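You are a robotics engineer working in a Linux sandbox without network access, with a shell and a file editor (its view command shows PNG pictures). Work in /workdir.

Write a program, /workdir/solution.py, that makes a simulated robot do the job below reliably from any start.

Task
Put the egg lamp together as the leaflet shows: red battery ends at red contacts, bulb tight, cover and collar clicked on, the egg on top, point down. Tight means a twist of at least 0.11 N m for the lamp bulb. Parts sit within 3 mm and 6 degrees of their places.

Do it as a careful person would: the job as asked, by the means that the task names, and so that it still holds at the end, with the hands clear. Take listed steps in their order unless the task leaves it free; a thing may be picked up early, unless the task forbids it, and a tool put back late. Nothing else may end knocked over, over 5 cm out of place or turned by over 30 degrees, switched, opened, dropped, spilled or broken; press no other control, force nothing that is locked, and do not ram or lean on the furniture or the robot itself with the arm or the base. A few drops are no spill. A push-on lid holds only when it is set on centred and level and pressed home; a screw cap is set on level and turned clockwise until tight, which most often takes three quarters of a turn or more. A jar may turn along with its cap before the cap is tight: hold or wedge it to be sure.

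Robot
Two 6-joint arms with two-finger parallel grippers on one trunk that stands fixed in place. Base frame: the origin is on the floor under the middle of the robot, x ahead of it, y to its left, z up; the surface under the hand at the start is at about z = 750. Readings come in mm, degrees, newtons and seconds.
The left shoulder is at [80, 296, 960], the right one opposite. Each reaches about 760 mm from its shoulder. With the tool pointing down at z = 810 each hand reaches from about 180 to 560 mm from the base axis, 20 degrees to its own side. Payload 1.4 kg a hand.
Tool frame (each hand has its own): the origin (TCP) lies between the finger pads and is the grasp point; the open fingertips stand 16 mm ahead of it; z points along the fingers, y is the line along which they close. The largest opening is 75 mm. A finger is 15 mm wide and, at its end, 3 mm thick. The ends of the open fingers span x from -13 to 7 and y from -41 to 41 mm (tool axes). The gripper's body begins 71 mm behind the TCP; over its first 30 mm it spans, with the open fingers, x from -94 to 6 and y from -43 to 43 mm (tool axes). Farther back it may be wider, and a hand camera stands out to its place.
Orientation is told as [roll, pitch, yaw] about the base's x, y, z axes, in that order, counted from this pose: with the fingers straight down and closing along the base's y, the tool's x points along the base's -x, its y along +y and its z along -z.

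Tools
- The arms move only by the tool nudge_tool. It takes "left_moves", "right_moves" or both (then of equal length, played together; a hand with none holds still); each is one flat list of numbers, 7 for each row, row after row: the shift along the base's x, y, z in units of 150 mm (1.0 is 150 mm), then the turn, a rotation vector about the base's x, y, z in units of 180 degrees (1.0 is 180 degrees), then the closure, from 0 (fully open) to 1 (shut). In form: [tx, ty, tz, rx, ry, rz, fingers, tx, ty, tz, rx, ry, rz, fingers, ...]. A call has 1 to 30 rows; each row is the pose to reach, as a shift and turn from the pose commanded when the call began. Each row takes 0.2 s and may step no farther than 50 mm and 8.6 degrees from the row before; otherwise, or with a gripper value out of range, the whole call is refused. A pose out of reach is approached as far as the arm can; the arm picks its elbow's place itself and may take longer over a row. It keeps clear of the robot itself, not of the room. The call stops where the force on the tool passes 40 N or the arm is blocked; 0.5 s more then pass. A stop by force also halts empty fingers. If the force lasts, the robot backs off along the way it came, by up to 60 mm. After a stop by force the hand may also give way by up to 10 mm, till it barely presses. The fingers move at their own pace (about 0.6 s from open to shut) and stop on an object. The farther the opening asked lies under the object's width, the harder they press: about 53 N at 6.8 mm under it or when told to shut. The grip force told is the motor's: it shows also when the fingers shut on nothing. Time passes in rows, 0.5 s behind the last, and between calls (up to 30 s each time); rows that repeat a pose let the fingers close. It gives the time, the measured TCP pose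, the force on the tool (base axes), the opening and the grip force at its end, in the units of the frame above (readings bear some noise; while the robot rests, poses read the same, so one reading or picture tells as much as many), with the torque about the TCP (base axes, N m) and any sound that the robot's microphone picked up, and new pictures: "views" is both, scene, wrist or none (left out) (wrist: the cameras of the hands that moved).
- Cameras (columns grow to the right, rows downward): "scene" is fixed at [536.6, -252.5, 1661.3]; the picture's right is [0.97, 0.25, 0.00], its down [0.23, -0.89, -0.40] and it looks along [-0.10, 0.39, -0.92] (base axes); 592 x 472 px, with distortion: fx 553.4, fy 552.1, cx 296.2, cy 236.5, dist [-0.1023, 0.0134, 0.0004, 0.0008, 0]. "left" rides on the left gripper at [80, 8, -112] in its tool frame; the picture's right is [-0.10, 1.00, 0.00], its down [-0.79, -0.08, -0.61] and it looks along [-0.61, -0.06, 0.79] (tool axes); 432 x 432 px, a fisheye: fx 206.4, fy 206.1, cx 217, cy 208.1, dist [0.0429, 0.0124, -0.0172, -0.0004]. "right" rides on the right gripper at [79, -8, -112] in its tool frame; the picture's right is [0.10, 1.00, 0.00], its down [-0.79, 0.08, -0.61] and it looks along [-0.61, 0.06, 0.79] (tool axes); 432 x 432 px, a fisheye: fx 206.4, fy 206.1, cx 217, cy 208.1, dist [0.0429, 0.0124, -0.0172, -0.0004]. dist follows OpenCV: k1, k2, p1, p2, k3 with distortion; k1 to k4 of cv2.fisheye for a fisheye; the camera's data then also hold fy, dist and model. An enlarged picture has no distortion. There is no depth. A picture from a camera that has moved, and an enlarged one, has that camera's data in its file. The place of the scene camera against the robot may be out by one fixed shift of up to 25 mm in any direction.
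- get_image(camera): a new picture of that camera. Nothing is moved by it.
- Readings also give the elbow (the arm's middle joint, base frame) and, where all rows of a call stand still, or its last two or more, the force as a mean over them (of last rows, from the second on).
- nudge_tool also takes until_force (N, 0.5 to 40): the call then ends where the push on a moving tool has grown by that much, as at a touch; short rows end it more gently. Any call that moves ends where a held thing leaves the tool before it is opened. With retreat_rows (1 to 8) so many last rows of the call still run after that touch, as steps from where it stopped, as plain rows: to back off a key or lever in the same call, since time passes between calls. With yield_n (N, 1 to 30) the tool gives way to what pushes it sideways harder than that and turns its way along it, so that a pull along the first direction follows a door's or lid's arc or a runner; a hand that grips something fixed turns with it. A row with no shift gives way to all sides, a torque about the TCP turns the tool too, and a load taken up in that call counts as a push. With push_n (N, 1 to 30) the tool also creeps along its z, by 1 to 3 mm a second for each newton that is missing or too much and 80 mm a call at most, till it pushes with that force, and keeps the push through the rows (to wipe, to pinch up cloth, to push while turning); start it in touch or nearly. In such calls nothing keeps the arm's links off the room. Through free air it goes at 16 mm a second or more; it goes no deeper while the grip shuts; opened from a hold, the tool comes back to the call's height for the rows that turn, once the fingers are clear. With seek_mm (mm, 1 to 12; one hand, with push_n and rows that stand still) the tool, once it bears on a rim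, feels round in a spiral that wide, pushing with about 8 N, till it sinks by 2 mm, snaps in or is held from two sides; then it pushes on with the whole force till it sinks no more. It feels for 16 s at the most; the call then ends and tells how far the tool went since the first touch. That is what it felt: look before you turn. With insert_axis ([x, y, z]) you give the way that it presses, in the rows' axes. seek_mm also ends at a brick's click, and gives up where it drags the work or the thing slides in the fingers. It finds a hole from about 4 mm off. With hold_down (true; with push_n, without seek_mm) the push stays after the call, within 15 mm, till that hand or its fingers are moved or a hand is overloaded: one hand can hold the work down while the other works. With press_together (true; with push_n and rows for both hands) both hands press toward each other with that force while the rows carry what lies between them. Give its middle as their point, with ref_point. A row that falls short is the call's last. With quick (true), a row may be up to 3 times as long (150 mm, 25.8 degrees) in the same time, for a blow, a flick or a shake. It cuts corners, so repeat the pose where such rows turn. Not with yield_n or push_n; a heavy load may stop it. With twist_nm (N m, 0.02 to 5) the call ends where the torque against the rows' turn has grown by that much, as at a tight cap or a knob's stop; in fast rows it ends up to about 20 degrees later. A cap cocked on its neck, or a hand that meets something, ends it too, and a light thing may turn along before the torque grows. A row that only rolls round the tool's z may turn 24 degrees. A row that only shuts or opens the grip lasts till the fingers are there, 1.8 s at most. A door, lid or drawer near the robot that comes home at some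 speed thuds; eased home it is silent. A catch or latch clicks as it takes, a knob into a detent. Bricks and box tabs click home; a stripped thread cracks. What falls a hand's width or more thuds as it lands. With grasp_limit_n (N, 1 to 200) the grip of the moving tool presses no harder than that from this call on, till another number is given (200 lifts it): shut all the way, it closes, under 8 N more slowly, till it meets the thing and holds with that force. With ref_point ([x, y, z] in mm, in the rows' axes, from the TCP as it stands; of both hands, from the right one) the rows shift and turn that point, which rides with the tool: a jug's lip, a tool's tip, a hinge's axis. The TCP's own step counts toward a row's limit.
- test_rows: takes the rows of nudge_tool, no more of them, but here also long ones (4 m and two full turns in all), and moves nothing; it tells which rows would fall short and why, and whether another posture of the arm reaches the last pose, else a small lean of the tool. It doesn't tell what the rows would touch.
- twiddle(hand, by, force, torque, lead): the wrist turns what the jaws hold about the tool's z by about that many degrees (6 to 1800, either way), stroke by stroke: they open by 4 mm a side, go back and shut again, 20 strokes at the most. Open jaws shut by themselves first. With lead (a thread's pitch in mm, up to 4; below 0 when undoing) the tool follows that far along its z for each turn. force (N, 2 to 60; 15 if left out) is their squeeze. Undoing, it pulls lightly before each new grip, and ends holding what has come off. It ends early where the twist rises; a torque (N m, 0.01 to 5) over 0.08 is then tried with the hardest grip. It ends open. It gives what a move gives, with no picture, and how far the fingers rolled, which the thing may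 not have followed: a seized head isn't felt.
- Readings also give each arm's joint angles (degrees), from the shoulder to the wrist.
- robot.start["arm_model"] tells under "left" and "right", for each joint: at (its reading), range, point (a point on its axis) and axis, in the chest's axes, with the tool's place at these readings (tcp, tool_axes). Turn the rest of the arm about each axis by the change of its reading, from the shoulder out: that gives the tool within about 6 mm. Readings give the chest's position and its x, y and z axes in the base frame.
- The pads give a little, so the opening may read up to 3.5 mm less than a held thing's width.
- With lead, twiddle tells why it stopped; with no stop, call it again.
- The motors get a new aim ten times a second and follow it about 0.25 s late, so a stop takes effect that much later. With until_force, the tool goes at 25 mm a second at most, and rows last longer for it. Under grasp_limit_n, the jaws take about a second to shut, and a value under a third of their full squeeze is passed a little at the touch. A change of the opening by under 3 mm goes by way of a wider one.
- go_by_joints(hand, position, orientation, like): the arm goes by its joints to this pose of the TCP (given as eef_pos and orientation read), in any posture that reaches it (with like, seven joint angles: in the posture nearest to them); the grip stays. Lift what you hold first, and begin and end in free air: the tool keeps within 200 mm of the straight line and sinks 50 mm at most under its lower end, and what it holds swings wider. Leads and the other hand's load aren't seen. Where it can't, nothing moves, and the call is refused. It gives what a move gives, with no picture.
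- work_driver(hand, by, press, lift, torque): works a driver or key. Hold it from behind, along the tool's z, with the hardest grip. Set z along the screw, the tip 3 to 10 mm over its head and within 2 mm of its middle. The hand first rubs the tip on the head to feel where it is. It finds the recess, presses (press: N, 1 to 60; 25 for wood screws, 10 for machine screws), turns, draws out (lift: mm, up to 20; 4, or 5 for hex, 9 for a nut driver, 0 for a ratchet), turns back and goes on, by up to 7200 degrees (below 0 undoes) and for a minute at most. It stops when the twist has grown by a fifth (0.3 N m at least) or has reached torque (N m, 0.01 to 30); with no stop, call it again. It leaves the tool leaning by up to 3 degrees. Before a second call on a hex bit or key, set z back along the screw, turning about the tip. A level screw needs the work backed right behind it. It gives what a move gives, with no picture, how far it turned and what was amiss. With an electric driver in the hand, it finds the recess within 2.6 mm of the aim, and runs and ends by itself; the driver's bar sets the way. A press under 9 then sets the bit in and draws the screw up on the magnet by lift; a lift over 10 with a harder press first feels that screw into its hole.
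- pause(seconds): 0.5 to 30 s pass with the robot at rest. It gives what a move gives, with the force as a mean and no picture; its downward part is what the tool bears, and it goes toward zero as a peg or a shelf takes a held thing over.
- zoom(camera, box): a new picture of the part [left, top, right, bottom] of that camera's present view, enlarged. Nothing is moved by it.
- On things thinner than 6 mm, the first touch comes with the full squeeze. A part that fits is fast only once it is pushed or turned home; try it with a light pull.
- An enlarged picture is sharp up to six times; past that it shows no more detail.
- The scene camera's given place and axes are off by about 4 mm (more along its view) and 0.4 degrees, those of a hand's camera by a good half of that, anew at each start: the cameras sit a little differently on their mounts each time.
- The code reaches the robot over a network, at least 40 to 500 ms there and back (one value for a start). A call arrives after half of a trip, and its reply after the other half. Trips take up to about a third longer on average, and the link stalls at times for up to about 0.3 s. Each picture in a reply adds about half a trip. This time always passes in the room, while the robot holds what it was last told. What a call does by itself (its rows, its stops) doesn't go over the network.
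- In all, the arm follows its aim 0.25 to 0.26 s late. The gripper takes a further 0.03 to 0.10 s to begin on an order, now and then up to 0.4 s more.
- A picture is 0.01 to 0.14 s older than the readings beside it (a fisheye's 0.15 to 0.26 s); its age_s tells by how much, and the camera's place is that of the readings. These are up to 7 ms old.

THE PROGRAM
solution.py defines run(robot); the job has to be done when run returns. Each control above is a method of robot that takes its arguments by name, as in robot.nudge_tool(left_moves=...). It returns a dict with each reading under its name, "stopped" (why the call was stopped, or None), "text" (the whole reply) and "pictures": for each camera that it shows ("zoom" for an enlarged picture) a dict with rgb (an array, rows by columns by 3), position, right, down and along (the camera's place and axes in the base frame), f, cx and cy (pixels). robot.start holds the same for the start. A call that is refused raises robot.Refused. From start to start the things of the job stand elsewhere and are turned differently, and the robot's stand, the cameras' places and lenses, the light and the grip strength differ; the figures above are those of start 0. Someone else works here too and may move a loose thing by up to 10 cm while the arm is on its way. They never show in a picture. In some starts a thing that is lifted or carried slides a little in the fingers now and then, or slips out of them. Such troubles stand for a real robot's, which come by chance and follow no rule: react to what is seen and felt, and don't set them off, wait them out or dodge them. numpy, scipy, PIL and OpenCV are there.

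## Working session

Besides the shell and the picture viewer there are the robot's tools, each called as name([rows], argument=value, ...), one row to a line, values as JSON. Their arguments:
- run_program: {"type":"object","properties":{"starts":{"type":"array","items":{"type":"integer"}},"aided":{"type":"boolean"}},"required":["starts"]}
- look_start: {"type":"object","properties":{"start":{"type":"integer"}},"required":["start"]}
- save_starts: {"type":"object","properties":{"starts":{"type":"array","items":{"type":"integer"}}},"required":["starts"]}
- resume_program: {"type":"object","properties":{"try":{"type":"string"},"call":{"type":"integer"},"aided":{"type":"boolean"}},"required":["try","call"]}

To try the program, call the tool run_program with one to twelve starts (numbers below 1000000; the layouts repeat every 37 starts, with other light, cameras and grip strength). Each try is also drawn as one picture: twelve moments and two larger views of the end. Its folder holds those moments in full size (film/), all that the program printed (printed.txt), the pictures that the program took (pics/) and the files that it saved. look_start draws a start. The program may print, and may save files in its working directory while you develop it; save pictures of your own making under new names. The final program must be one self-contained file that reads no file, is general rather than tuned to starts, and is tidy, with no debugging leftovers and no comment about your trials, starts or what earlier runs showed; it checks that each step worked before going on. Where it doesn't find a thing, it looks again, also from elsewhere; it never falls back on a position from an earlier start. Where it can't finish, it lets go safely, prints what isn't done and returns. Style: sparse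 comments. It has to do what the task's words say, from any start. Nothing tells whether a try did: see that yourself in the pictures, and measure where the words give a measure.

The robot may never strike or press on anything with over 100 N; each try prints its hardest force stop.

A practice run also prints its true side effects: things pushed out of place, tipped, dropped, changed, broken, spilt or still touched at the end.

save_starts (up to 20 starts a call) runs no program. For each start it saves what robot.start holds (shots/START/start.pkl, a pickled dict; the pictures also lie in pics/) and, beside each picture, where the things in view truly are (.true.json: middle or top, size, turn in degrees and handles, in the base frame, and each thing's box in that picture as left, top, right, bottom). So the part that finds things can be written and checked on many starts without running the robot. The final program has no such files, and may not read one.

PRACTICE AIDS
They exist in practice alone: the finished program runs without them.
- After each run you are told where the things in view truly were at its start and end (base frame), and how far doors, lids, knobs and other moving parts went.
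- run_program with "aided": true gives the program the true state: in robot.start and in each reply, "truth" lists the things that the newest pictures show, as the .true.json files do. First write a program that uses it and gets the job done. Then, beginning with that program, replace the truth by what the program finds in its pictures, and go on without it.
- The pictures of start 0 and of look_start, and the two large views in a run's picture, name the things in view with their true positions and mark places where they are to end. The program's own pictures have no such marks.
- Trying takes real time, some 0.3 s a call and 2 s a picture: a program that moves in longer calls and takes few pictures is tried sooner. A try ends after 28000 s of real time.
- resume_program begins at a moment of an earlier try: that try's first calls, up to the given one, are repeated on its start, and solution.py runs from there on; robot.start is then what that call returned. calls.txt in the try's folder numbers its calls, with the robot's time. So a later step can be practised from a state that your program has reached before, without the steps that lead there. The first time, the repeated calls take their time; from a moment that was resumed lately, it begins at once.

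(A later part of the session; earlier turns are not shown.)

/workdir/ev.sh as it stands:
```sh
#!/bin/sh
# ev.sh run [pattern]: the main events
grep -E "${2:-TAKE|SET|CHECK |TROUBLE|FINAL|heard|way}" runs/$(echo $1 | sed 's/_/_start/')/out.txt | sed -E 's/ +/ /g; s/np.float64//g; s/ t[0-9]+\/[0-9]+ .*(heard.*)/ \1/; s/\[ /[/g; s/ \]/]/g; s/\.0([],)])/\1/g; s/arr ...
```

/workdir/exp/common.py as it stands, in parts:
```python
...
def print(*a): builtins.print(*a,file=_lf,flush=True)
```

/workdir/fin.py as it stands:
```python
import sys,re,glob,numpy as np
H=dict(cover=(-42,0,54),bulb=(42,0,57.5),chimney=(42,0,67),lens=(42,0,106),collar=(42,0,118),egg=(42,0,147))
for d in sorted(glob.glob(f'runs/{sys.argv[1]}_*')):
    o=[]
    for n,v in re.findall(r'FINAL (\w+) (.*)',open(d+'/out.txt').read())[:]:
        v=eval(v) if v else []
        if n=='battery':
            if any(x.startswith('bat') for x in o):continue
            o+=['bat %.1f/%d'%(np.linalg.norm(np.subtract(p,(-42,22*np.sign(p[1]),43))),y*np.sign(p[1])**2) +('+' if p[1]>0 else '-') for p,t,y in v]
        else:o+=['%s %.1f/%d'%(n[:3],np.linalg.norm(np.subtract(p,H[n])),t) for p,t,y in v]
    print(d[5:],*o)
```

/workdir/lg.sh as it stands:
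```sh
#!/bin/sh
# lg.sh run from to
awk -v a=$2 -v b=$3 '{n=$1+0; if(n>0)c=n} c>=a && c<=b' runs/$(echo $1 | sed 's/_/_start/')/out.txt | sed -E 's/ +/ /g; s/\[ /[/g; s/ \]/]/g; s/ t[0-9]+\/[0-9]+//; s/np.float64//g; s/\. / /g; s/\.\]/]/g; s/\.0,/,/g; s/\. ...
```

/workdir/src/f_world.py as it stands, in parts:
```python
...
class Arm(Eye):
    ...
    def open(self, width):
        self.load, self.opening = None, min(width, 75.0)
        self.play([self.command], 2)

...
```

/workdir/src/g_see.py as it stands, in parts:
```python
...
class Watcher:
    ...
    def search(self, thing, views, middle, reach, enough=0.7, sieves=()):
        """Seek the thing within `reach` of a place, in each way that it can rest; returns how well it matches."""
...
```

run_program(starts=[32,33,34,35,36,133,104,170,95,99,136,62], aided=true)

```text
start 32: the program ran to its end; ended at 730 s after 316 calls; force stops 0; side effects: none; picture: runs/021_start32/film.png
truly, at the start (base frame, mm): egg lamp base middle [697.0, -17.0, 774.0], turned -21.0 degrees; battery middle [320.0, 72.0, 774.0], turned -45.0 degrees; battery middle [363.0, 115.0, 774.0], turned -45.0 degrees; lamp chimney middle [569.0, 160.0, 797.0], turned -46.0 degrees; lens middle [339.0, 219.0, 761.0], turned -69.0 degrees; white duck egg middle [445.0, -28.0, 790.0], turned -45.0 degrees; battery cover middle [481.0, 197.0, 784.0], turned -37.0 degrees; lamp bulb middle [380.0, -52.0, 776.0], turned -130.0 degrees; rubber collar middle [513.0, 39.0, 769.0], turned -45.0 degrees; lamp parts board middle [460.0, 99.0, 765.0], turned -45.0 degrees; egg lamp leaflet middle [750.0, 224.0, 883.0], turned -46.0 degrees
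truly, at the end (base frame, mm): egg lamp base middle [521.0, -155.0, 774.0], turned 125.0 degrees; battery middle [563.0, -175.0, 793.0], turned 125.0 degrees; battery middle [527.0, -202.0, 793.0], turned -55.0 degrees; lamp chimney middle [497.0, -121.0, 817.0], turned -64.0 degrees; lens middle [496.0, -121.0, 856.0], turned -109.0 degrees; white duck egg middle [497.0, -121.0, 897.0], turned -55.0 degrees; battery cover middle [545.0, -189.0, 804.0], turned -55.0 degrees; lamp bulb middle [497.0, -120.0, 808.0], turned 32.0 degrees; rubber collar middle [497.0, -121.0, 868.0], turned -58.0 degrees; boiled egg middle [201.0, 689.0, 851.0], turned -171.0 degrees; boiled egg middle [255.0, 706.0, 847.0], turned 60.0 degrees; boiled egg middle [225.0, 738.0, 857.0], turned 115.0 degrees; boiled egg middle [271.0, 759.0, 853.0], turned 164.0 degrees; partly peeled egg middle [230.0, 807.0, 884.0], turned 32.0 degrees; wide aluminium pot middle [186.0, 804.0, 838.0], turned -45.0 degrees; speckled boiled egg middle [290.0, 850.0, 860.0], turned 127.0 degrees
truly, parts that move: timer dial turns from 0 (shut) to 355 (open) degrees: 0 at the start, 0 to 0 on the way, 0 at the end; kitchen scale tare button slides from 0 (shut) to 2 (open) mm: -0 at the start, -0 to -0 on the way, -0 at the end

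start 33: the program ran to its end; ended at 905 s after 333 calls; force stops 0; side effects: none; picture: runs/021_start33/film.png
truly, at the start (base frame, mm): egg lamp base middle [634.0, 6.0, 774.0], turned 52.0 degrees; battery middle [292.0, 128.0, 774.0], turned -52.0 degrees; battery middle [339.0, 165.0, 774.0], turned -52.0 degrees; lamp chimney middle [550.0, 128.0, 797.0], turned -52.0 degrees; lens middle [522.0, 206.0, 769.0], turned 69.0 degrees; white duck egg middle [405.0, 13.0, 790.0], turned -52.0 degrees; battery cover middle [385.0, 243.0, 784.0], turned 31.0 degrees; lamp bulb middle [363.0, 99.0, 784.0], turned 107.0 degrees; rubber collar middle [475.0, 61.0, 769.0], turned 2.0 degrees; lamp parts board middle [434.0, 138.0, 765.0], turned -52.0 degrees; egg lamp leaflet middle [718.0, 290.0, 883.0], turned -40.0 degrees
truly, at the end (base frame, mm): egg lamp base middle [493.0, -118.0, 774.0], turned 121.0 degrees; battery middle [495.0, -164.0, 793.0], turned -59.0 degrees; battery middle [533.0, -142.0, 793.0], turned 120.0 degrees; lamp chimney middle [472.0, -83.0, 817.0], turned -64.0 degrees; lens middle [471.0, -83.0, 856.0], turned 25.0 degrees; white duck egg middle [472.0, -83.0, 897.0], turned -68.0 degrees; battery cover middle [514.0, -154.0, 804.0], turned -59.0 degrees; lamp bulb middle [471.0, -82.0, 808.0], turned -117.0 degrees; rubber collar middle [472.0, -83.0, 868.0], turned 0.0 degrees; partly peeled egg middle [194.0, 843.0, 884.0], turned 32.0 degrees; lamp parts board middle [434.0, 138.0, 765.0], turned -52.0 degrees; wide aluminium pot middle [151.0, 840.0, 838.0], turned -45.0 degrees
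truly, parts that move: kitchen scale tare button slides from 0 (shut) to 2 (open) mm: -0 at the start, -0 to -0 on the way, -0 at the end; timer dial turns from 0 (shut) to 355 (open) degrees: 0 at the start, 0 to 0 on the way, 0 at the end

start 34: the program ran to its end; ended at 658 s after 279 calls; force stops 0; side effects: none; picture: runs/021_start34/film.png
truly, at the start (base frame, mm): egg lamp base middle [714.0, -107.0, 774.0], turned -117.0 degrees; battery middle [292.0, 4.0, 774.0], turned -33.0 degrees; battery middle [325.0, 54.0, 774.0], turned -33.0 degrees; lamp chimney middle [562.0, 14.0, 794.0], turned -58.0 degrees; lens middle [477.0, 120.0, 769.0], turned 150.0 degrees; white duck egg middle [418.0, -31.0, 789.0], turned 89.0 degrees; battery cover middle [315.0, 182.0, 781.0], turned 105.0 degrees; lamp bulb middle [334.0, -54.0, 784.0], turned 162.0 degrees; rubber collar middle [460.0, 42.0, 769.0], turned -125.0 degrees; lamp parts board middle [424.0, 58.0, 765.0], turned -33.0 degrees
truly, at the end (base frame, mm): egg lamp base middle [526.0, -176.0, 774.0], turned -119.0 degrees; battery middle [527.0, -130.0, 793.0], turned -119.0 degrees; battery middle [565.0, -151.0, 793.0], turned 61.0 degrees; lamp chimney middle [506.0, -214.0, 817.0], turned -66.0 degrees; lens middle [506.0, -214.0, 856.0], turned 119.0 degrees; white duck egg middle [506.0, -214.0, 897.0], turned 49.0 degrees; battery cover middle [547.0, -140.0, 804.0], turned 61.0 degrees; lamp bulb middle [506.0, -213.0, 808.0], turned -50.0 degrees; rubber collar middle [506.0, -214.0, 868.0], turned -131.0 degrees; partly peeled egg middle [230.0, 737.0, 884.0], turned 32.0 degrees; wide aluminium pot middle [186.0, 734.0, 838.0], turned -45.0 degrees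; speckled boiled egg middle [290.0, 779.0, 860.0], turned 127.0 degrees
truly, parts that move: timer dial turns from 0 (shut) to 355 (open) degrees: 0 at the start, 0 to 0 on the way, 0 at the end; kitchen scale tare button slides from 0 (shut) to 2 (open) mm: -0 at the start, -0 to -0 on the way, -0 at the end

start 35: the program ran to its end; ended at 1176 s after 565 calls; force stops 0; side effects: none; picture: runs/021_start35/film.png
truly, at the start (base frame, mm): egg lamp base middle [723.0, -24.0, 774.0], turned 48.0 degrees; battery middle [384.0, 106.0, 774.0], turned -40.0 degrees; battery middle [422.0, 152.0, 774.0], turned -40.0 degrees; lamp chimney middle [632.0, 177.0, 797.0], turned 55.0 degrees; lens middle [543.0, 156.0, 769.0], turned -35.0 degrees; white duck egg middle [445.0, -46.0, 781.0], turned -145.0 degrees; battery cover middle [423.0, 266.0, 781.0], turned -99.0 degrees; lamp bulb middle [418.0, 35.0, 784.0], turned 174.0 degrees; rubber collar middle [598.0, 67.0, 769.0], turned 164.0 degrees; lamp parts board middle [520.0, 145.0, 765.0], turned -40.0 degrees
truly, at the end (base frame, mm): egg lamp base middle [561.0, -101.0, 774.0], turned 56.0 degrees; battery middle [520.0, -126.0, 793.0], turned -124.0 degrees; battery middle [556.0, -148.0, 793.0], turned 56.0 degrees; lamp chimney middle [584.0, -66.0, 817.0], turned 32.0 degrees; lens middle [584.0, -66.0, 856.0], turned -50.0 degrees; white duck egg middle [584.0, -66.0, 897.0], turned -148.0 degrees; battery cover middle [538.0, -136.0, 804.0], turned -124.0 degrees; lamp bulb middle [585.0, -66.0, 808.0], turned -24.0 degrees; rubber collar middle [584.0, -66.0, 868.0], turned 132.0 degrees; partly peeled egg middle [265.0, 843.0, 884.0], turned 32.0 degrees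; wide aluminium pot middle [222.0, 840.0, 838.0], turned -45.0 degrees
truly, parts that move: timer dial turns from 0 (shut) to 355 (open) degrees: 0 at the start, 0 to 0 on the way, 0 at the end; kitchen scale tare button slides from 0 (shut) to 2 (open) mm: -0 at the start, -0 to -0 on the way, -0 at the end

start 36: the program ran to its end; ended at 936 s after 341 calls; force stops 0; side effects: none; picture: runs/021_start36/film.png
truly, at the start (base frame, mm): egg lamp base middle [663.0, -164.0, 774.0], turned -157.0 degrees; battery middle [334.0, -19.0, 774.0], turned -33.0 degrees; battery middle [367.0, 31.0, 774.0], turned -33.0 degrees; lamp chimney middle [546.0, 122.0, 797.0], turned -121.0 degrees; lens middle [431.0, 109.0, 769.0], turned -143.0 degrees; white duck egg middle [447.0, -116.0, 789.0], turned -152.0 degrees; battery cover middle [341.0, 156.0, 780.0], turned -158.0 degrees; lamp bulb middle [392.0, -30.0, 784.0], turned -125.0 degrees; rubber collar middle [529.0, -12.0, 769.0], turned -33.0 degrees; boiled egg middle [256.0, 592.0, 841.0], turned -8.0 degrees; boiled egg middle [167.0, 579.0, 837.0], turned -63.0 degrees; boiled egg middle [201.0, 618.0, 851.0], turned -171.0 degrees; boiled egg middle [293.0, 617.0, 842.0], turned -144.0 degrees; boiled egg middle [255.0, 636.0, 847.0], turned 60.0 degrees; boiled egg middle [155.0, 621.0, 860.0], turned -56.0 degrees; boiled egg middle [225.0, 667.0, 857.0], turned 115.0 degrees
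truly, at the end (base frame, mm): egg lamp base middle [556.0, -250.0, 774.0], turned 144.0 degrees; battery middle [578.0, -293.0, 793.0], turned -36.0 degrees; battery middle [602.0, -256.0, 793.0], turned 144.0 degrees; lamp chimney middle [522.0, -226.0, 817.0], turned -152.0 degrees; lens middle [522.0, -226.0, 856.0], turned -175.0 degrees; white duck egg middle [522.0, -226.0, 897.0], turned -160.0 degrees; battery cover middle [590.0, -275.0, 804.0], turned 144.0 degrees; lamp bulb middle [522.0, -226.0, 807.0], turned 21.0 degrees; rubber collar middle [522.0, -226.0, 868.0], turned -42.0 degrees; boiled egg middle [256.0, 592.0, 841.0], turned -8.0 degrees; boiled egg middle [178.0, 699.0, 848.0], turned 10.0 degrees; partly peeled egg middle [230.0, 737.0, 884.0], turned 32.0 degrees; boiled egg middle [256.0, 746.0, 848.0], turned 152.0 degrees; boiled egg middle [103.0, 706.0, 850.0], turned 30.0 degrees; wide aluminium pot middle [186.0, 734.0, 838.0], turned -45.0 degrees; boiled egg middle [160.0, 739.0, 850.0], turned -161.0 degrees
truly, parts that move: kitchen scale tare button slides from 0 (shut) to 2 (open) mm: -0 at the start, -0 to -0 on the way, -0 at the end; timer dial turns from 0 (shut) to 355 (open) degrees: 0 at the start, 0 to 0 on the way, 0 at the end

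start 133: the program ran to its end; ended at 955 s after 443 calls; force stops 0; side effects: none; picture: runs/021_start133/film.png
truly, at the start (base frame, mm): egg lamp base middle [720.0, -93.0, 774.0], turned 77.0 degrees; battery middle [408.0, 105.0, 774.0], turned -47.0 degrees; battery middle [451.0, 146.0, 774.0], turned -47.0 degrees; lamp chimney middle [622.0, 165.0, 797.0], turned 19.0 degrees; lens middle [537.0, 110.0, 769.0], turned -47.0 degrees; white duck egg middle [475.0, -78.0, 781.0], turned 24.0 degrees; battery cover middle [516.0, 260.0, 784.0], turned -100.0 degrees; lamp bulb middle [440.0, 38.0, 784.0], turned -176.0 degrees; rubber collar middle [598.0, 32.0, 769.0], turned 60.0 degrees; lamp parts board middle [548.0, 128.0, 765.0], turned -47.0 degrees
truly, at the end (base frame, mm): egg lamp base middle [589.0, -142.0, 774.0], turned 86.0 degrees; battery middle [565.0, -184.0, 793.0], turned -94.0 degrees; battery middle [607.0, -184.0, 793.0], turned 86.0 degrees; lamp chimney middle [592.0, -100.0, 817.0], turned -28.0 degrees; lens middle [591.0, -101.0, 856.0], turned -70.0 degrees; white duck egg middle [592.0, -100.0, 897.0], turned -11.0 degrees; battery cover middle [586.0, -184.0, 804.0], turned -93.0 degrees; lamp bulb middle [592.0, -100.0, 808.0], turned -26.0 degrees; rubber collar middle [592.0, -100.0, 868.0], turned 38.0 degrees; wide aluminium pot middle [257.0, 805.0, 838.0], turned -45.0 degrees; speckled boiled egg middle [360.0, 850.0, 860.0], turned 127.0 degrees
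truly, parts that move: kitchen scale tare button slides from 0 (shut) to 2 (open) mm: -0 at the start, -0 to -0 on the way, -0 at the end; timer dial turns from 0 (shut) to 355 (open) degrees: 0 at the start, 0 to 0 on the way, 0 at the end

start 104: the program ran to its end; ended at 743 s after 279 calls; force stops 0; side effects: none; picture: runs/021_start104/film.png
truly, at the start (base frame, mm): egg lamp base middle [603.0, 24.0, 774.0], turned 68.0 degrees; battery middle [277.0, 168.0, 774.0], turned -46.0 degrees; battery middle [320.0, 210.0, 774.0], turned -46.0 degrees; lamp chimney middle [561.0, 169.0, 797.0], turned 141.0 degrees; lens middle [406.0, 174.0, 769.0], turned -46.0 degrees; white duck egg middle [382.0, 30.0, 789.0], turned 164.0 degrees; battery cover middle [407.0, 446.0, 776.0], turned 157.0 degrees; lamp bulb middle [322.0, 100.0, 784.0], turned -92.0 degrees; rubber collar middle [468.0, 130.0, 769.0], turned -46.0 degrees; lamp parts board middle [417.0, 192.0, 765.0], turned -46.0 degrees
truly, at the end (base frame, mm): egg lamp base middle [493.0, -58.0, 774.0], turned 133.0 degrees; battery middle [506.0, -104.0, 793.0], turned -47.0 degrees; battery middle [538.0, -73.0, 793.0], turned 133.0 degrees; lamp chimney middle [464.0, -28.0, 817.0], turned 108.0 degrees; lens middle [464.0, -27.0, 856.0], turned -75.0 degrees; white duck egg middle [464.0, -28.0, 897.0], turned 143.0 degrees; battery cover middle [522.0, -89.0, 804.0], turned 133.0 degrees; lamp bulb middle [464.0, -28.0, 808.0], turned 63.0 degrees; rubber collar middle [464.0, -28.0, 868.0], turned -87.0 degrees; boiled egg middle [165.0, 795.0, 851.0], turned -171.0 degrees; lamp parts board middle [417.0, 192.0, 765.0], turned -47.0 degrees; boiled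 egg middle [219.0, 812.0, 847.0], turned 60.0 degrees; boiled egg middle [146.0, 834.0, 857.0], turned -151.0 degrees; boiled egg middle [189.0, 844.0, 857.0], turned 115.0 degrees; boiled egg middle [236.0, 865.0, 853.0], turned 164.0 degrees; boiled egg middle [25.0, 816.0, 848.0], turned 171.0 degrees
truly, parts that move: kitchen scale tare button slides from 0 (shut) to 2 (open) mm: -0 at the start, -0 to -0 on the way, -0 at the end; timer dial turns from 0 (shut) to 355 (open) degrees: 0 at the start, 0 to 0 on the way, 0 at the end

start 170: the program ran to its end; ended at 1206 s after 468 calls; force stops 0; side effects: none; picture: runs/021_start170/film.png
truly, at the start (base frame, mm): egg lamp base middle [720.0, -93.0, 774.0], turned 77.0 degrees; battery middle [408.0, 105.0, 774.0], turned -47.0 degrees; battery middle [451.0, 146.0, 774.0], turned -47.0 degrees; lamp chimney middle [622.0, 165.0, 797.0], turned 19.0 degrees; lens middle [537.0, 110.0, 769.0], turned -47.0 degrees; white duck egg middle [475.0, -78.0, 781.0], turned 24.0 degrees; battery cover middle [516.0, 260.0, 784.0], turned -100.0 degrees; lamp bulb middle [440.0, 38.0, 784.0], turned -176.0 degrees; rubber collar middle [598.0, 32.0, 769.0], turned 60.0 degrees; lamp parts board middle [548.0, 128.0, 765.0], turned -47.0 degrees
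truly, at the end (base frame, mm): egg lamp base middle [583.0, -145.0, 774.0], turned 92.0 degrees; lamp chimney middle [582.0, -103.0, 817.0], turned -24.0 degrees; lens middle [582.0, -103.0, 856.0], turned -69.0 degrees; white duck egg middle [582.0, -102.0, 897.0], turned 10.0 degrees; battery cover middle [584.0, -187.0, 804.0], turned -88.0 degrees; lamp bulb middle [581.0, -103.0, 808.0], turned 88.0 degrees; rubber collar middle [582.0, -103.0, 868.0], turned 42.0 degrees; boiled egg middle [225.0, 692.0, 860.0], turned -56.0 degrees; boiled egg middle [325.0, 706.0, 847.0], turned 60.0 degrees; boiled egg middle [295.0, 738.0, 857.0], turned 115.0 degrees; boiled egg middle [395.0, 731.0, 838.0], turned -119.0 degrees; boiled egg middle [342.0, 759.0, 853.0], turned 164.0 degrees; wide aluminium pot middle [257.0, 805.0, 838.0], turned -45.0 degrees; boiled egg middle [411.0, 786.0, 840.0], turned -44.0 degrees
truly, parts that move: kitchen scale tare button slides from 0 (shut) to 2 (open) mm: -0 at the start, -0 to -0 on the way, -0 at the end; timer dial turns from 0 (shut) to 355 (open) degrees: 0 at the start, 0 to 0 on the way, 0 at the end

start 95: the program ran to its end; ended at 743 s after 305 calls; force stops 0; side effects: none; picture: runs/021_start95/film.png
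truly, at the start (base frame, mm): egg lamp base middle [619.0, -71.0, 774.0], turned -153.0 degrees; battery middle [234.0, 92.0, 774.0], turned -45.0 degrees; battery middle [276.0, 134.0, 774.0], turned -45.0 degrees; lamp chimney middle [494.0, 82.0, 797.0], turned 120.0 degrees; lens middle [363.0, 101.0, 769.0], turned -45.0 degrees; white duck egg middle [360.0, -9.0, 790.0], turned -45.0 degrees; battery cover middle [343.0, 241.0, 784.0], turned -33.0 degrees; lamp bulb middle [284.0, 28.0, 784.0], turned 95.0 degrees; rubber collar middle [433.0, 22.0, 769.0], turned -151.0 degrees; lamp parts board middle [374.0, 119.0, 765.0], turned -45.0 degrees; egg lamp leaflet middle [693.0, 281.0, 883.0], turned -39.0 degrees
truly, at the end (base frame, mm): egg lamp base middle [467.0, -149.0, 774.0], turned 139.0 degrees; battery middle [484.0, -193.0, 793.0], turned -41.0 degrees; battery middle [512.0, -159.0, 793.0], turned 139.0 degrees; lamp chimney middle [435.0, -123.0, 817.0], turned 38.0 degrees; lens middle [435.0, -123.0, 856.0], turned -54.0 degrees; white duck egg middle [435.0, -123.0, 897.0], turned -64.0 degrees; battery cover middle [499.0, -176.0, 804.0], turned -40.0 degrees; lamp bulb middle [435.0, -122.0, 808.0], turned -122.0 degrees; rubber collar middle [435.0, -123.0, 868.0], turned -168.0 degrees; lamp parts board middle [374.0, 118.0, 765.0], turned -45.0 degrees; wide aluminium pot middle [116.0, 804.0, 838.0], turned -45.0 degrees
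truly, parts that move: timer dial turns from 0 (shut) to 355 (open) degrees: 0 at the start, 0 to 0 on the way, 0 at the end; kitchen scale tare button slides from 0 (shut) to 2 (open) mm: -0 at the start, -0 to -0 on the way, -0 at the end

start 99: the program ran to its end; ended at 793 s after 314 calls; force stops 0; side effects: none; picture: runs/021_start99/film.png
truly, at the start (base frame, mm): egg lamp base middle [619.0, -64.0, 774.0], turned 46.0 degrees; battery middle [279.0, 67.0, 774.0], turned -40.0 degrees; battery middle [318.0, 113.0, 774.0], turned -40.0 degrees; lamp chimney middle [538.0, 141.0, 797.0], turned 70.0 degrees; lens middle [420.0, 207.0, 769.0], turned -111.0 degrees; white duck egg middle [403.0, -72.0, 789.0], turned 139.0 degrees; battery cover middle [321.0, 237.0, 781.0], turned 129.0 degrees; lamp bulb middle [366.0, 9.0, 784.0], turned -178.0 degrees; rubber collar middle [472.0, 10.0, 769.0], turned 117.0 degrees; lamp parts board middle [416.0, 106.0, 765.0], turned -40.0 degrees; egg lamp leaflet middle [699.0, 289.0, 883.0], turned -40.0 degrees
truly, at the end (base frame, mm): egg lamp base middle [481.0, -167.0, 774.0], turned 115.0 degrees; battery middle [479.0, -214.0, 793.0], turned -65.0 degrees; battery middle [519.0, -196.0, 793.0], turned 115.0 degrees; lamp chimney middle [462.0, -128.0, 817.0], turned 24.0 degrees; lens middle [462.0, -128.0, 856.0], turned -136.0 degrees; white duck egg middle [463.0, -128.0, 897.0], turned 131.0 degrees; battery cover middle [498.0, -205.0, 804.0], turned 115.0 degrees; lamp bulb middle [463.0, -129.0, 808.0], turned -69.0 degrees; rubber collar middle [462.0, -128.0, 868.0], turned 92.0 degrees; boiled egg middle [154.0, 784.0, 848.0], turned 141.0 degrees; partly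 peeled egg middle [159.0, 807.0, 884.0], turned 32.0 degrees; boiled egg middle [186.0, 817.0, 848.0], turned 152.0 degrees; wide aluminium pot middle [116.0, 804.0, 838.0], turned -45.0 degrees; speckled boiled egg middle [219.0, 850.0, 860.0], turned 127.0 degrees; lamp parts board middle [416.0, 106.0, 765.0], turned -40.0 degrees
truly, parts that move: timer dial turns from 0 (shut) to 355 (open) degrees: 0 at the start, 0 to 0 on the way, 0 at the end; kitchen scale tare button slides from 0 (shut) to 2 (open) mm: -0 at the start, -0 to -0 on the way, -0 at the end

start 136: the program ran to its end; ended at 983 s after 368 calls; force stops 0; side effects: none; picture: runs/021_start136/film.png
truly, at the start (base frame, mm): egg lamp base middle [619.0, -64.0, 774.0], turned 46.0 degrees; battery middle [279.0, 68.0, 774.0], turned -40.0 degrees; battery middle [318.0, 114.0, 774.0], turned -40.0 degrees; lamp chimney middle [538.0, 141.0, 797.0], turned 70.0 degrees; lens middle [420.0, 207.0, 769.0], turned -111.0 degrees; white duck egg middle [403.0, -72.0, 789.0], turned 139.0 degrees; battery cover middle [321.0, 237.0, 781.0], turned 129.0 degrees; lamp bulb middle [366.0, 9.0, 784.0], turned -178.0 degrees; rubber collar middle [472.0, 10.0, 769.0], turned 117.0 degrees; lamp parts board middle [416.0, 106.0, 765.0], turned -40.0 degrees; egg lamp leaflet middle [699.0, 289.0, 883.0], turned -40.0 degrees
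truly, at the end (base frame, mm): egg lamp base middle [491.0, -152.0, 774.0], turned 58.0 degrees; lamp chimney middle [513.0, -115.0, 817.0], turned 27.0 degrees; lens middle [513.0, -115.0, 856.0], turned -146.0 degrees; white duck egg middle [513.0, -115.0, 897.0], turned 107.0 degrees; battery cover middle [469.0, -187.0, 804.0], turned 58.0 degrees; rubber collar middle [513.0, -115.0, 868.0], turned 49.0 degrees; wide aluminium pot middle [115.0, 805.0, 838.0], turned -45.0 degrees; lamp parts board middle [416.0, 106.0, 765.0], turned -40.0 degrees
truly, parts that move: timer dial turns from 0 (shut) to 355 (open) degrees: 0 at the start, 0 to 0 on the way, 0 at the end; kitchen scale tare button slides from 0 (shut) to 2 (open) mm: -0 at the start, -0 to -0 on the way, -0 at the end

start 62: the program ran to its end; ended at 757 s after 339 calls; force stops 0; side effects: none; picture: runs/021_start62/film.png
truly, at the start (base frame, mm): egg lamp base middle [619.0, -64.0, 774.0], turned 46.0 degrees; battery middle [279.0, 68.0, 774.0], turned -40.0 degrees; battery middle [318.0, 114.0, 774.0], turned -40.0 degrees; lamp chimney middle [538.0, 141.0, 797.0], turned 70.0 degrees; lens middle [420.0, 207.0, 769.0], turned -111.0 degrees; white duck egg middle [403.0, -72.0, 789.0], turned 139.0 degrees; battery cover middle [321.0, 237.0, 781.0], turned 129.0 degrees; lamp bulb middle [366.0, 9.0, 784.0], turned -178.0 degrees; rubber collar middle [472.0, 10.0, 769.0], turned 117.0 degrees; lamp parts board middle [416.0, 106.0, 765.0], turned -40.0 degrees; egg lamp leaflet middle [699.0, 289.0, 883.0], turned -40.0 degrees
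truly, at the end (base frame, mm): egg lamp base middle [507.0, -153.0, 774.0], turned 53.0 degrees; battery middle [464.0, -173.0, 793.0], turned -127.0 degrees; battery middle [499.0, -200.0, 793.0], turned 53.0 degrees; lamp chimney middle [532.0, -119.0, 817.0], turned 37.0 degrees; lens middle [533.0, -119.0, 856.0], turned -125.0 degrees; white duck egg middle [533.0, -119.0, 897.0], turned 98.0 degrees; battery cover middle [482.0, -187.0, 804.0], turned 53.0 degrees; lamp bulb middle [532.0, -119.0, 808.0], turned -24.0 degrees; rubber collar middle [532.0, -119.0, 868.0], turned 93.0 degrees; wide aluminium pot middle [115.0, 805.0, 838.0], turned -45.0 degrees; speckled boiled egg middle [218.0, 850.0, 860.0], turned 127.0 degrees; lamp parts board middle [416.0, 106.0, 765.0], turned -40.0 degrees
truly, parts that move: timer dial turns from 0 (shut) to 355 (open) degrees: 0 at the start, 0 to 0 on the way, 0 at the end; kitchen scale tare button slides from 0 (shut) to 2 (open) mm: -0 at the start, -0 to -0 on the way, -0 at the end
```

```bash
cd /workdir; ./py fin.py 021; for s in 32 33 34 35 36 133 104 170 95 99 136 62; do echo "== $s"; ./ev.sh 021_$s "TROUBLE|FAILED|thud|pop|REFIND|RUB" 110; done
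```

```text
021_start104 col 0.8/0 bat 0.5/-180+ bat 0.8/0- len 0.4/0 cov 0.4/0 chi 0.8/0 egg 0.8/0 bul 0.9/0
021_start133 col 0.1/0 bat 1.9/-180+ bat 1.8/0- len 1.3/0 cov 0.1/0 chi 0.1/0 egg 0.1/0 bul 0.5/0
021_start136 col 1.3/0 bat 1.4/0- bat 0.9/-180+ len 1.3/0 cov 0.7/0 chi 1.3/0 egg 1.3/1 bul 0.7/0
021_start170 col 0.5/0 bat 1.4/179+ bat 0.9/1- len 0.5/0 cov 0.5/0 chi 0.5/0 egg 1.1/3 bul 0.7/0
021_start32 col 0.4/0 bat 1.7/0- bat 0.1/-180+ len 1.0/0 cov 0.4/0 chi 0.4/0 egg 0.4/1 bul 0.8/0
021_start33 col 1.2/0 bat 1.5/-180+ bat 0.8/-1- len 1.1/0 cov 0.6/0 chi 1.2/0 egg 1.2/0 bul 0.6/0
021_start34 col 1.3/0 bat 1.4/0- bat 1.2/-180+ len 1.3/0 cov 0.9/0 chi 1.3/0 egg 1.3/0 bul 0.6/0
021_start35 col 0.5/0 bat 2.6/-180+ bat 0.2/0- len 0.5/0 cov 0.5/0 chi 0.5/0 egg 0.5/4 bul 0.7/0
021_start36 col 0.7/0 bat 1.1/-180+ bat 1.3/0- len 0.7/0 cov 0.3/0 chi 0.7/0 egg 0.7/1 bul 0.9/0
021_start62 col 0.5/0 bat 0.3/-180+ bat 0.4/0- len 0.9/0 cov 0.5/0 chi 0.5/0 egg 0.9/1 bul 0.7/0
021_start95 col 1.6/0 bat 0.3/-180+ bat 1.5/0- len 1.6/0 cov 0.6/0 chi 1.6/0 egg 1.6/0 bul 0.8/0
021_start99 col 1.6/0 bat 0.4/-180+ bat 0.4/0- len 1.6/0 cov 0.8/0 chi 1.6/0 egg 1.0/1 bul 0.6/0
== 32
== 33
 74 REFIND bulb [0.85, 0.83, 0.82] d[0.1 0.3 -0.6 0.2 0.3 -0.] |err [-57.4 -66.4 1.2] tilt 0.3 true [420, 166,
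 305 RUB collar 4 True 4
== 34
== 35
 96 TROUBLE stopped in row 17 (right hand): the held thing left the tool; the commanded pose is now the measur
 101 REFIND battery nofit |err [-33.5 133.8 48.7] tilt 93.1 true [520, -126, 793] t28 y-124.0
 185 RUB bulb 6 True 1
 455 TROUBLE the lens does not sit right
 542 TROUBLE the egg does not sit right
== 36
 53 REFIND collar [0.74, 0.3] d[1.8 2. -0.1 0. 0. -0.3] 
 60 REFIND egg [0.64, 0.63, 0.57] d[-0.8 8.5 -0.7 2.1 -1.7 4.3] 
 89 REFIND bulb [0.74, 0.65, 0.64] d[0.5 1.6 -0.1 0. 0. 0.] 
 221 TROUBLE the chimney does not lie as expected
 233 TROUBLE stopped in row 14 (left hand): the held thing left the tool; the commanded pose is now the measur
 238 REFIND chimney nofit 
 272 TROUBLE the lens does not lie as expected
== 133
 26 TROUBLE the base is not to be found
 28 REFIND base nofit |err [67.7 47.5 0.5] tilt 0.0 true [650, -141, 774] t0 y84.0
 391 RUB lens 4 True 1
== 104
 229 RUB lens 4 True 1
 251 RUB collar 4 True 1
== 170
 73 REFIND bulb [0.9, 0.83, 0.81] d[-0.8 1.7 0.7 0.3 -1.1 -0.] |err [-23.7 80.8 21.6] tilt 0.5 true [463, -42,
 186 TROUBLE the bulb is not to be found
 189 REFIND bulb nofit |err [5.4 5.1 -1.7] tilt 72.3 true [476, 80, 772] t90 y-136.0
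== 95
 204 RUB chimney 4 False 8
 218 TROUBLE the chimney does not sit right
== 99
== 136
 67 REFIND bulb [0.91, 0.81, 0.79] d[-0.3 0.9 0.1 -0. -0.3 0.] |err [-53. -7.5 10.2] tilt 0.3 true [420, 16, 7
 128 RUB cover 4 True 1
 131 RUB cover 6 True 2
 283 TROUBLE the lens does not lie as expected
 295 TROUBLE stopped in row 8 (left hand): the held thing left the tool; the commanded pose is now the measure
 300 REFIND lens nofit |err [4.2 -2.4 80.] tilt 0.7 true [417, 218, 786] t0 y-107.0
 342 RUB collar 4 True 1
== 62
 285 RUB lens 4 True 1
 312 RUB collar 6 True 3
```

```bash
cd /workdir; ./py - <<'EOF'
import glob,re,numpy as np
for f in sorted(glob.glob('runs/01[7-9]*/out.txt')+glob.glob('runs/02*/out.txt')):
    o=[]
    for l in open(f):
        if 'CHECK egg' in l:
            v=re.findall(r'\[([^\[\]]*)\]',l)
            a=np.array(v[1].split(),float);t=re.search(r'\], (\d+), ',l.split('TRUE')[1])
            o.append(f'{np.hypot(*a[:2]):.1f}/{t and t.group(1)}')
    print(f[5:-8].replace('start',''),*o,end=' | ')
EOF
echo; ./lg.sh 021_35 528 565 200 | grep -v "sight .* base"
```

```text
017_39 0.5/0 | 017_42 2.5/1 | 017_46 0.6/0 | 017_47 0.1/1 | 017_50 0.3/1 | 017_52 0.5/0 | 017_53 0.5/1 | 017_54 0.8/1 | 017_56 | 017_74 0.3/2 | 017_82 2.6/2 | 017_86 0.6/1 | 018_123 0.2/1 | 018_56 0.9/0 | 018_75 0.7/0 | 018_77 1.1/1 | 018_78 1.6/2 | 018_80 1.0/0 | 018_81 0.9/0 | 018_85 1.6/3 | 018_87 0.3/1 | 018_88 1.4/3 | 018_92 0.2/1 | 018_93 0.7/0 | 020_133 | 020_25 3.9/5 | 020_58 | 020_59 0.4/1 | 020_60 2.3/3 | 020_61 0.3/1 | 020_63 0.9/0 | 020_64 0.9/1 | 020_66 0.4/1 | 020_67 | 020_96 0.5/1 | 020_97 0.8/1 | 021_104 1.3/0 | 021_133 0.9/0 | 021_136 0.4/1 | 021_170 3.0/3 | 021_32 0.1/1 | 021_33 0.4/0 | 021_34 0.6/0 | 021_35 7.5/13 11.0/13 1.9/4 | 021_36 0.2/1 | 021_62 0.8/1 | 021_95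 1.0/0 | 021_99 0.3/1 | 
528 r 24 at [582.3 -89.7 927.6] q [23 42 66 33 87 -3] lag [-2.5 -1.4 0.2 -0.2 0.4 -0.1] F [0.3, 0.5, 0.3] w 44.6 13.1 
 529 load True [0.88] d[1 0.4 -0.6 0 -0 -0] in hand [-2.2 -0 10.6] [-36.5 -0.1 -44.2] |err [2.5 0.5 -0.5] tilt 0.3 true [582, -68, 922] t2 y-150.0
530 r 2 at [581.8 -89.6 921.3] q [23 42 68 31 87 -3] lag [-2.4 -1.1 0.3 0 0.4 -0.2] F [0.3, 0.4, -0.5] w 44.6 12.7 
 531 load True [0.87] d[0.3 0.1 -0.1 0 0.1 0] in hand [-2.4 -0.1 10.9] [-36.5 -0.2 -44.2] |err [2.3 0.5 -0.1] tilt 0.4 true [582, -68, 915] t2 y-150.0
532 r 1 at [581 -89.9 918.2] q [23 42 68 31 87 -3] lag [-2.4 -1.6 -0.9 0 0.7 -0.2] F [0.9, 0.8, -0.1] w 44.6 12.8 
533 r 4 at [581 -89.2 908.9] q [23 42 70 29 88 -3] lag [-2.4 -0.9 -0.2 -0.1 0.7 -0.2] F [0.2, -0.6, 0] w 44.6 12.8 
534 r 3 at [583.3 -88.1 904.3] q [23 42 71 27 88 -3] lag [-0.1 0.2 2.2 0.1 0 -0.3] F [-0.5, 0.7, 0.9] w 44.6 12.6 
 534 SET egg at [42.1 0.1 147.2] want [42 0 147]
535 r 3 at [582.7 -87.3 905.1] q [23 42 71 27 88 -3] lag [-0.6 0.8 0.8 -0 0 0.1] F [-2.7, -0.2, -1.1] w 44.6 12.6 
536 r 1 at [582.7 -88.3 904.1] q [23 42 71 27 88 -3] lag [-0.6 -0.2 -0.2 0 0.1 0.1] F [-1.8, 0, 0.8] w 62.9 0.0 
537 r 9 at [560.8 -98.9 934.6] q [23 35 76 29 88 -3] lag [1.5 0.9 -1.7 0.1 -0.1 0.1] F [1.9, 1.1, 0.6] w 62.9 0.0 
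 539 sight right egg True [0.83, 0.82, 0.8] d[0.5 1.4 -0.1 -7.7 0 -0.7] |err [0.7 0.2 1.2] tilt 7.7 true [585, -64, 897] t13 y-150.0
 539 CHECK egg [43.8 1.4 148] [6.3 4.1 56.8] TRUE [([44.1, 0.8, 147], 13, 154.0)]
540 r 7 at [563.8 -85.6 1003.5] q [25 42 46 55 91 1] lag [0.1 -0.1 1.1 0.3 -0.4 0.2] F [-2.5, -1, -1.2] w 62.9 0.0 
 542 sight right egg True [0.85, 0.85, 0.85] d[0.9 0.1 -0.3 -2.8 3.8 -0.7] |err [1.2 1.4 0.9] tilt 11.1 true [585, -64, 897] t13 y-150.0
 542 CHECK egg [44.4 0.7 147.6] [10.7 2.4 56.2] TRUE [([44.1, 0.8, 147], 13, 154.0)]
 542 TROUBLE the egg does not sit right
 544 TAKE egg right 45 cost 2.7 lean 40 tilt 33 63
545 r 7 at [561.2 -88.3 941.3] q [27 44 56 48 96 -4] lag [-1.8 -0.1 -0.1 0.3 0.2 -0.1] F [0.9, 0.6, 0.9] w 62.9 0.0 
 546 sight right egg True [0.86, 0.86, 0.86] d[0 -0 -0.7 -0.3 0.8 -0.2] |err [1.2 1.4 0.2] tilt 11.6 true [585, -64, 897] t13 y-150.0
547 r 11 at [584.8 -83.1 904.2] q [26 53 48 47 96 -4] lag [-1.6 -0.8 0.5 0 0.2 -0.3] F [-2, -1.2, 0] w 62.9 0.1 
 548 sight right egg True [0.87, 0.87, 0.86] d[0.6 -2.4 0.2 0.1 -0 -0.1] |err [1.7 -0.8 0.4] tilt 11.5 true [585, -64, 897] t13 y-150.0
549 r 1 at [586 -84.6 904.3] q [26 53 48 47 96 -4] lag [-0.9 -0.1 0.5 0 0.2 -0.2] F [0.4, -0.3, 0] w 62.9 0.1 
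550 r 1 at [587.1 -84.7 904.2] q [26 53 48 47 96 -4] lag [0.2 -0.2 0.4 -0 -0.1 -0.1] F [2, 1, 1.9] w 44.8 8.3 {'grasp_limit_n': 10} 
551 r 4 at [586.5 -84.9 924.4] q [26 53 43 52 96 -4] lag [-0.4 -0.4 0.6 -0 -0.1 -0.1] F [1.1, -0.3, -0.2] w 44.8 7.6 
 552 load True [0.91] d[-0.8 -0.3 0.2 0 0.7 -0.2] in hand [-0.9 0 8.6] [-37.2 -0.3 -43.6] |err [1.2 -0.8 0.9] tilt 11.8 true [585, -64, 917] t13 y-150.0
553 r 7 at [583.4 -87.6 922.6] q [23 42 67 32 88 -4] lag [-1.8 -1.5 -4.6 -0.6 1 0.1] F [1.9, 2, -0.8] w 44.8 7.8 
 554 load True [0.88] d[1.1 0.4 -0.6 0.1 0.1 -0] in hand [-1.4 -0 9.8] [-37.2 -0.4 -43.6] |err [2.4 0.2 0.5] tilt 1.2 true [582, -66, 916] t3 y-148.0
555 r 2 at [582.2 -88.7 916.4] q [23 42 68 30 88 -4] lag [-2.8 -1.2 -4.4 -0.7 1.1 0.2] F [1, 0.1, -0.5] w 44.8 8.0 
 556 load True [0.84] d[0 -0 -0.1 -0.1 0 -0] in hand [-1.4 -0.1 9.8] [-37.3 -0.3 -43.5] |err [2.5 -0.1 0.2] tilt 1.3 true [581, -67, 910] t3 y-148.0
557 r 1 at [581.4 -88.6 914.4] q [23 42 69 30 88 -3] lag [-3.2 -1 -4.4 -0.7 1.2 0.2] F [-0.4, -0.6, -1] w 44.8 7.8 
558 r 4 at [582 -88.8 907.5] q [23 42 71 28 88 -3] lag [-2.7 -1.2 -1.3 -0.5 0.8 0.2] F [0.3, -0.5, -0.4] w 44.8 8.1 
559 r 3 at [584.4 -88 902.7] q [23 42 72 25 88 -3] lag [-0.2 -0.4 0.9 -0.2 0.1 0.1] F [0.8, 0.9, 0.9] w 44.8 8.3 
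 559 SET egg at [41.5 -0 145.9] want [42 0 147]
560 r 1 at [584.1 -87.9 902.3] q [23 42 72 25 88 -4] lag [-0.5 -0.3 0.5 -0.3 0.2 0.2] F [-0.1, 0, 0.3] w 62.7 0.0 
561 r 9 at [561.4 -98.8 932.5] q [23 34 78 27 88 -4] lag [1.8 0.9 -1.6 -0.1 -0.1 0.1] F [2.3, 1.3, -0.9] w 62.7 0.0 
 563 sight right egg True [0.85, 0.85, 0.85] d[-0.4 1 1.7 -1.6 0.2 -0.2] |err [1.4 -0.2 0.8] tilt 1.9 true [584, -66, 897] t4 y-148.0
 563 CHECK egg [42.1 0.9 147.6] [1.7 0.8 57.3] TRUE [([41.9, 0.5, 147], 4, 156.0)]
CHECKPOINT egg 563
564 r 23 at [279.5 -454.9 977.3] q [-25 -3 108 70 90 -50] lag [1.7 0.1 -0.5 0 -0.4 -0.2] F [2, 0.3, -0.4] w 62.7 0.1 
FINAL collar [([41.9, 0.5, 118], 0, 76.0)]
FINAL battery [([-43.7, 20, 43], 31, -180.0), ([-41.8, -22.1, 43], 143, 0.0)]
FINAL battery [([-43.7, 20, 43], 31, -180.0), ([-41.8, -22.1, 43], 143, 0.0)]
FINAL lens [([41.9, 0.5, 106], 0, -106.0)]
FINAL cover [([-41.9, -0.5, 54], 0, -180.0)]
FINAL chimney [([41.9, 0.5, 67], 0, -24.0)]
FINAL egg [([41.9, 0.5, 147], 4, 156.0)]
FINAL bulb [([42.4, -0.3, 58], 0, -80.0)]
END 565 2415
```

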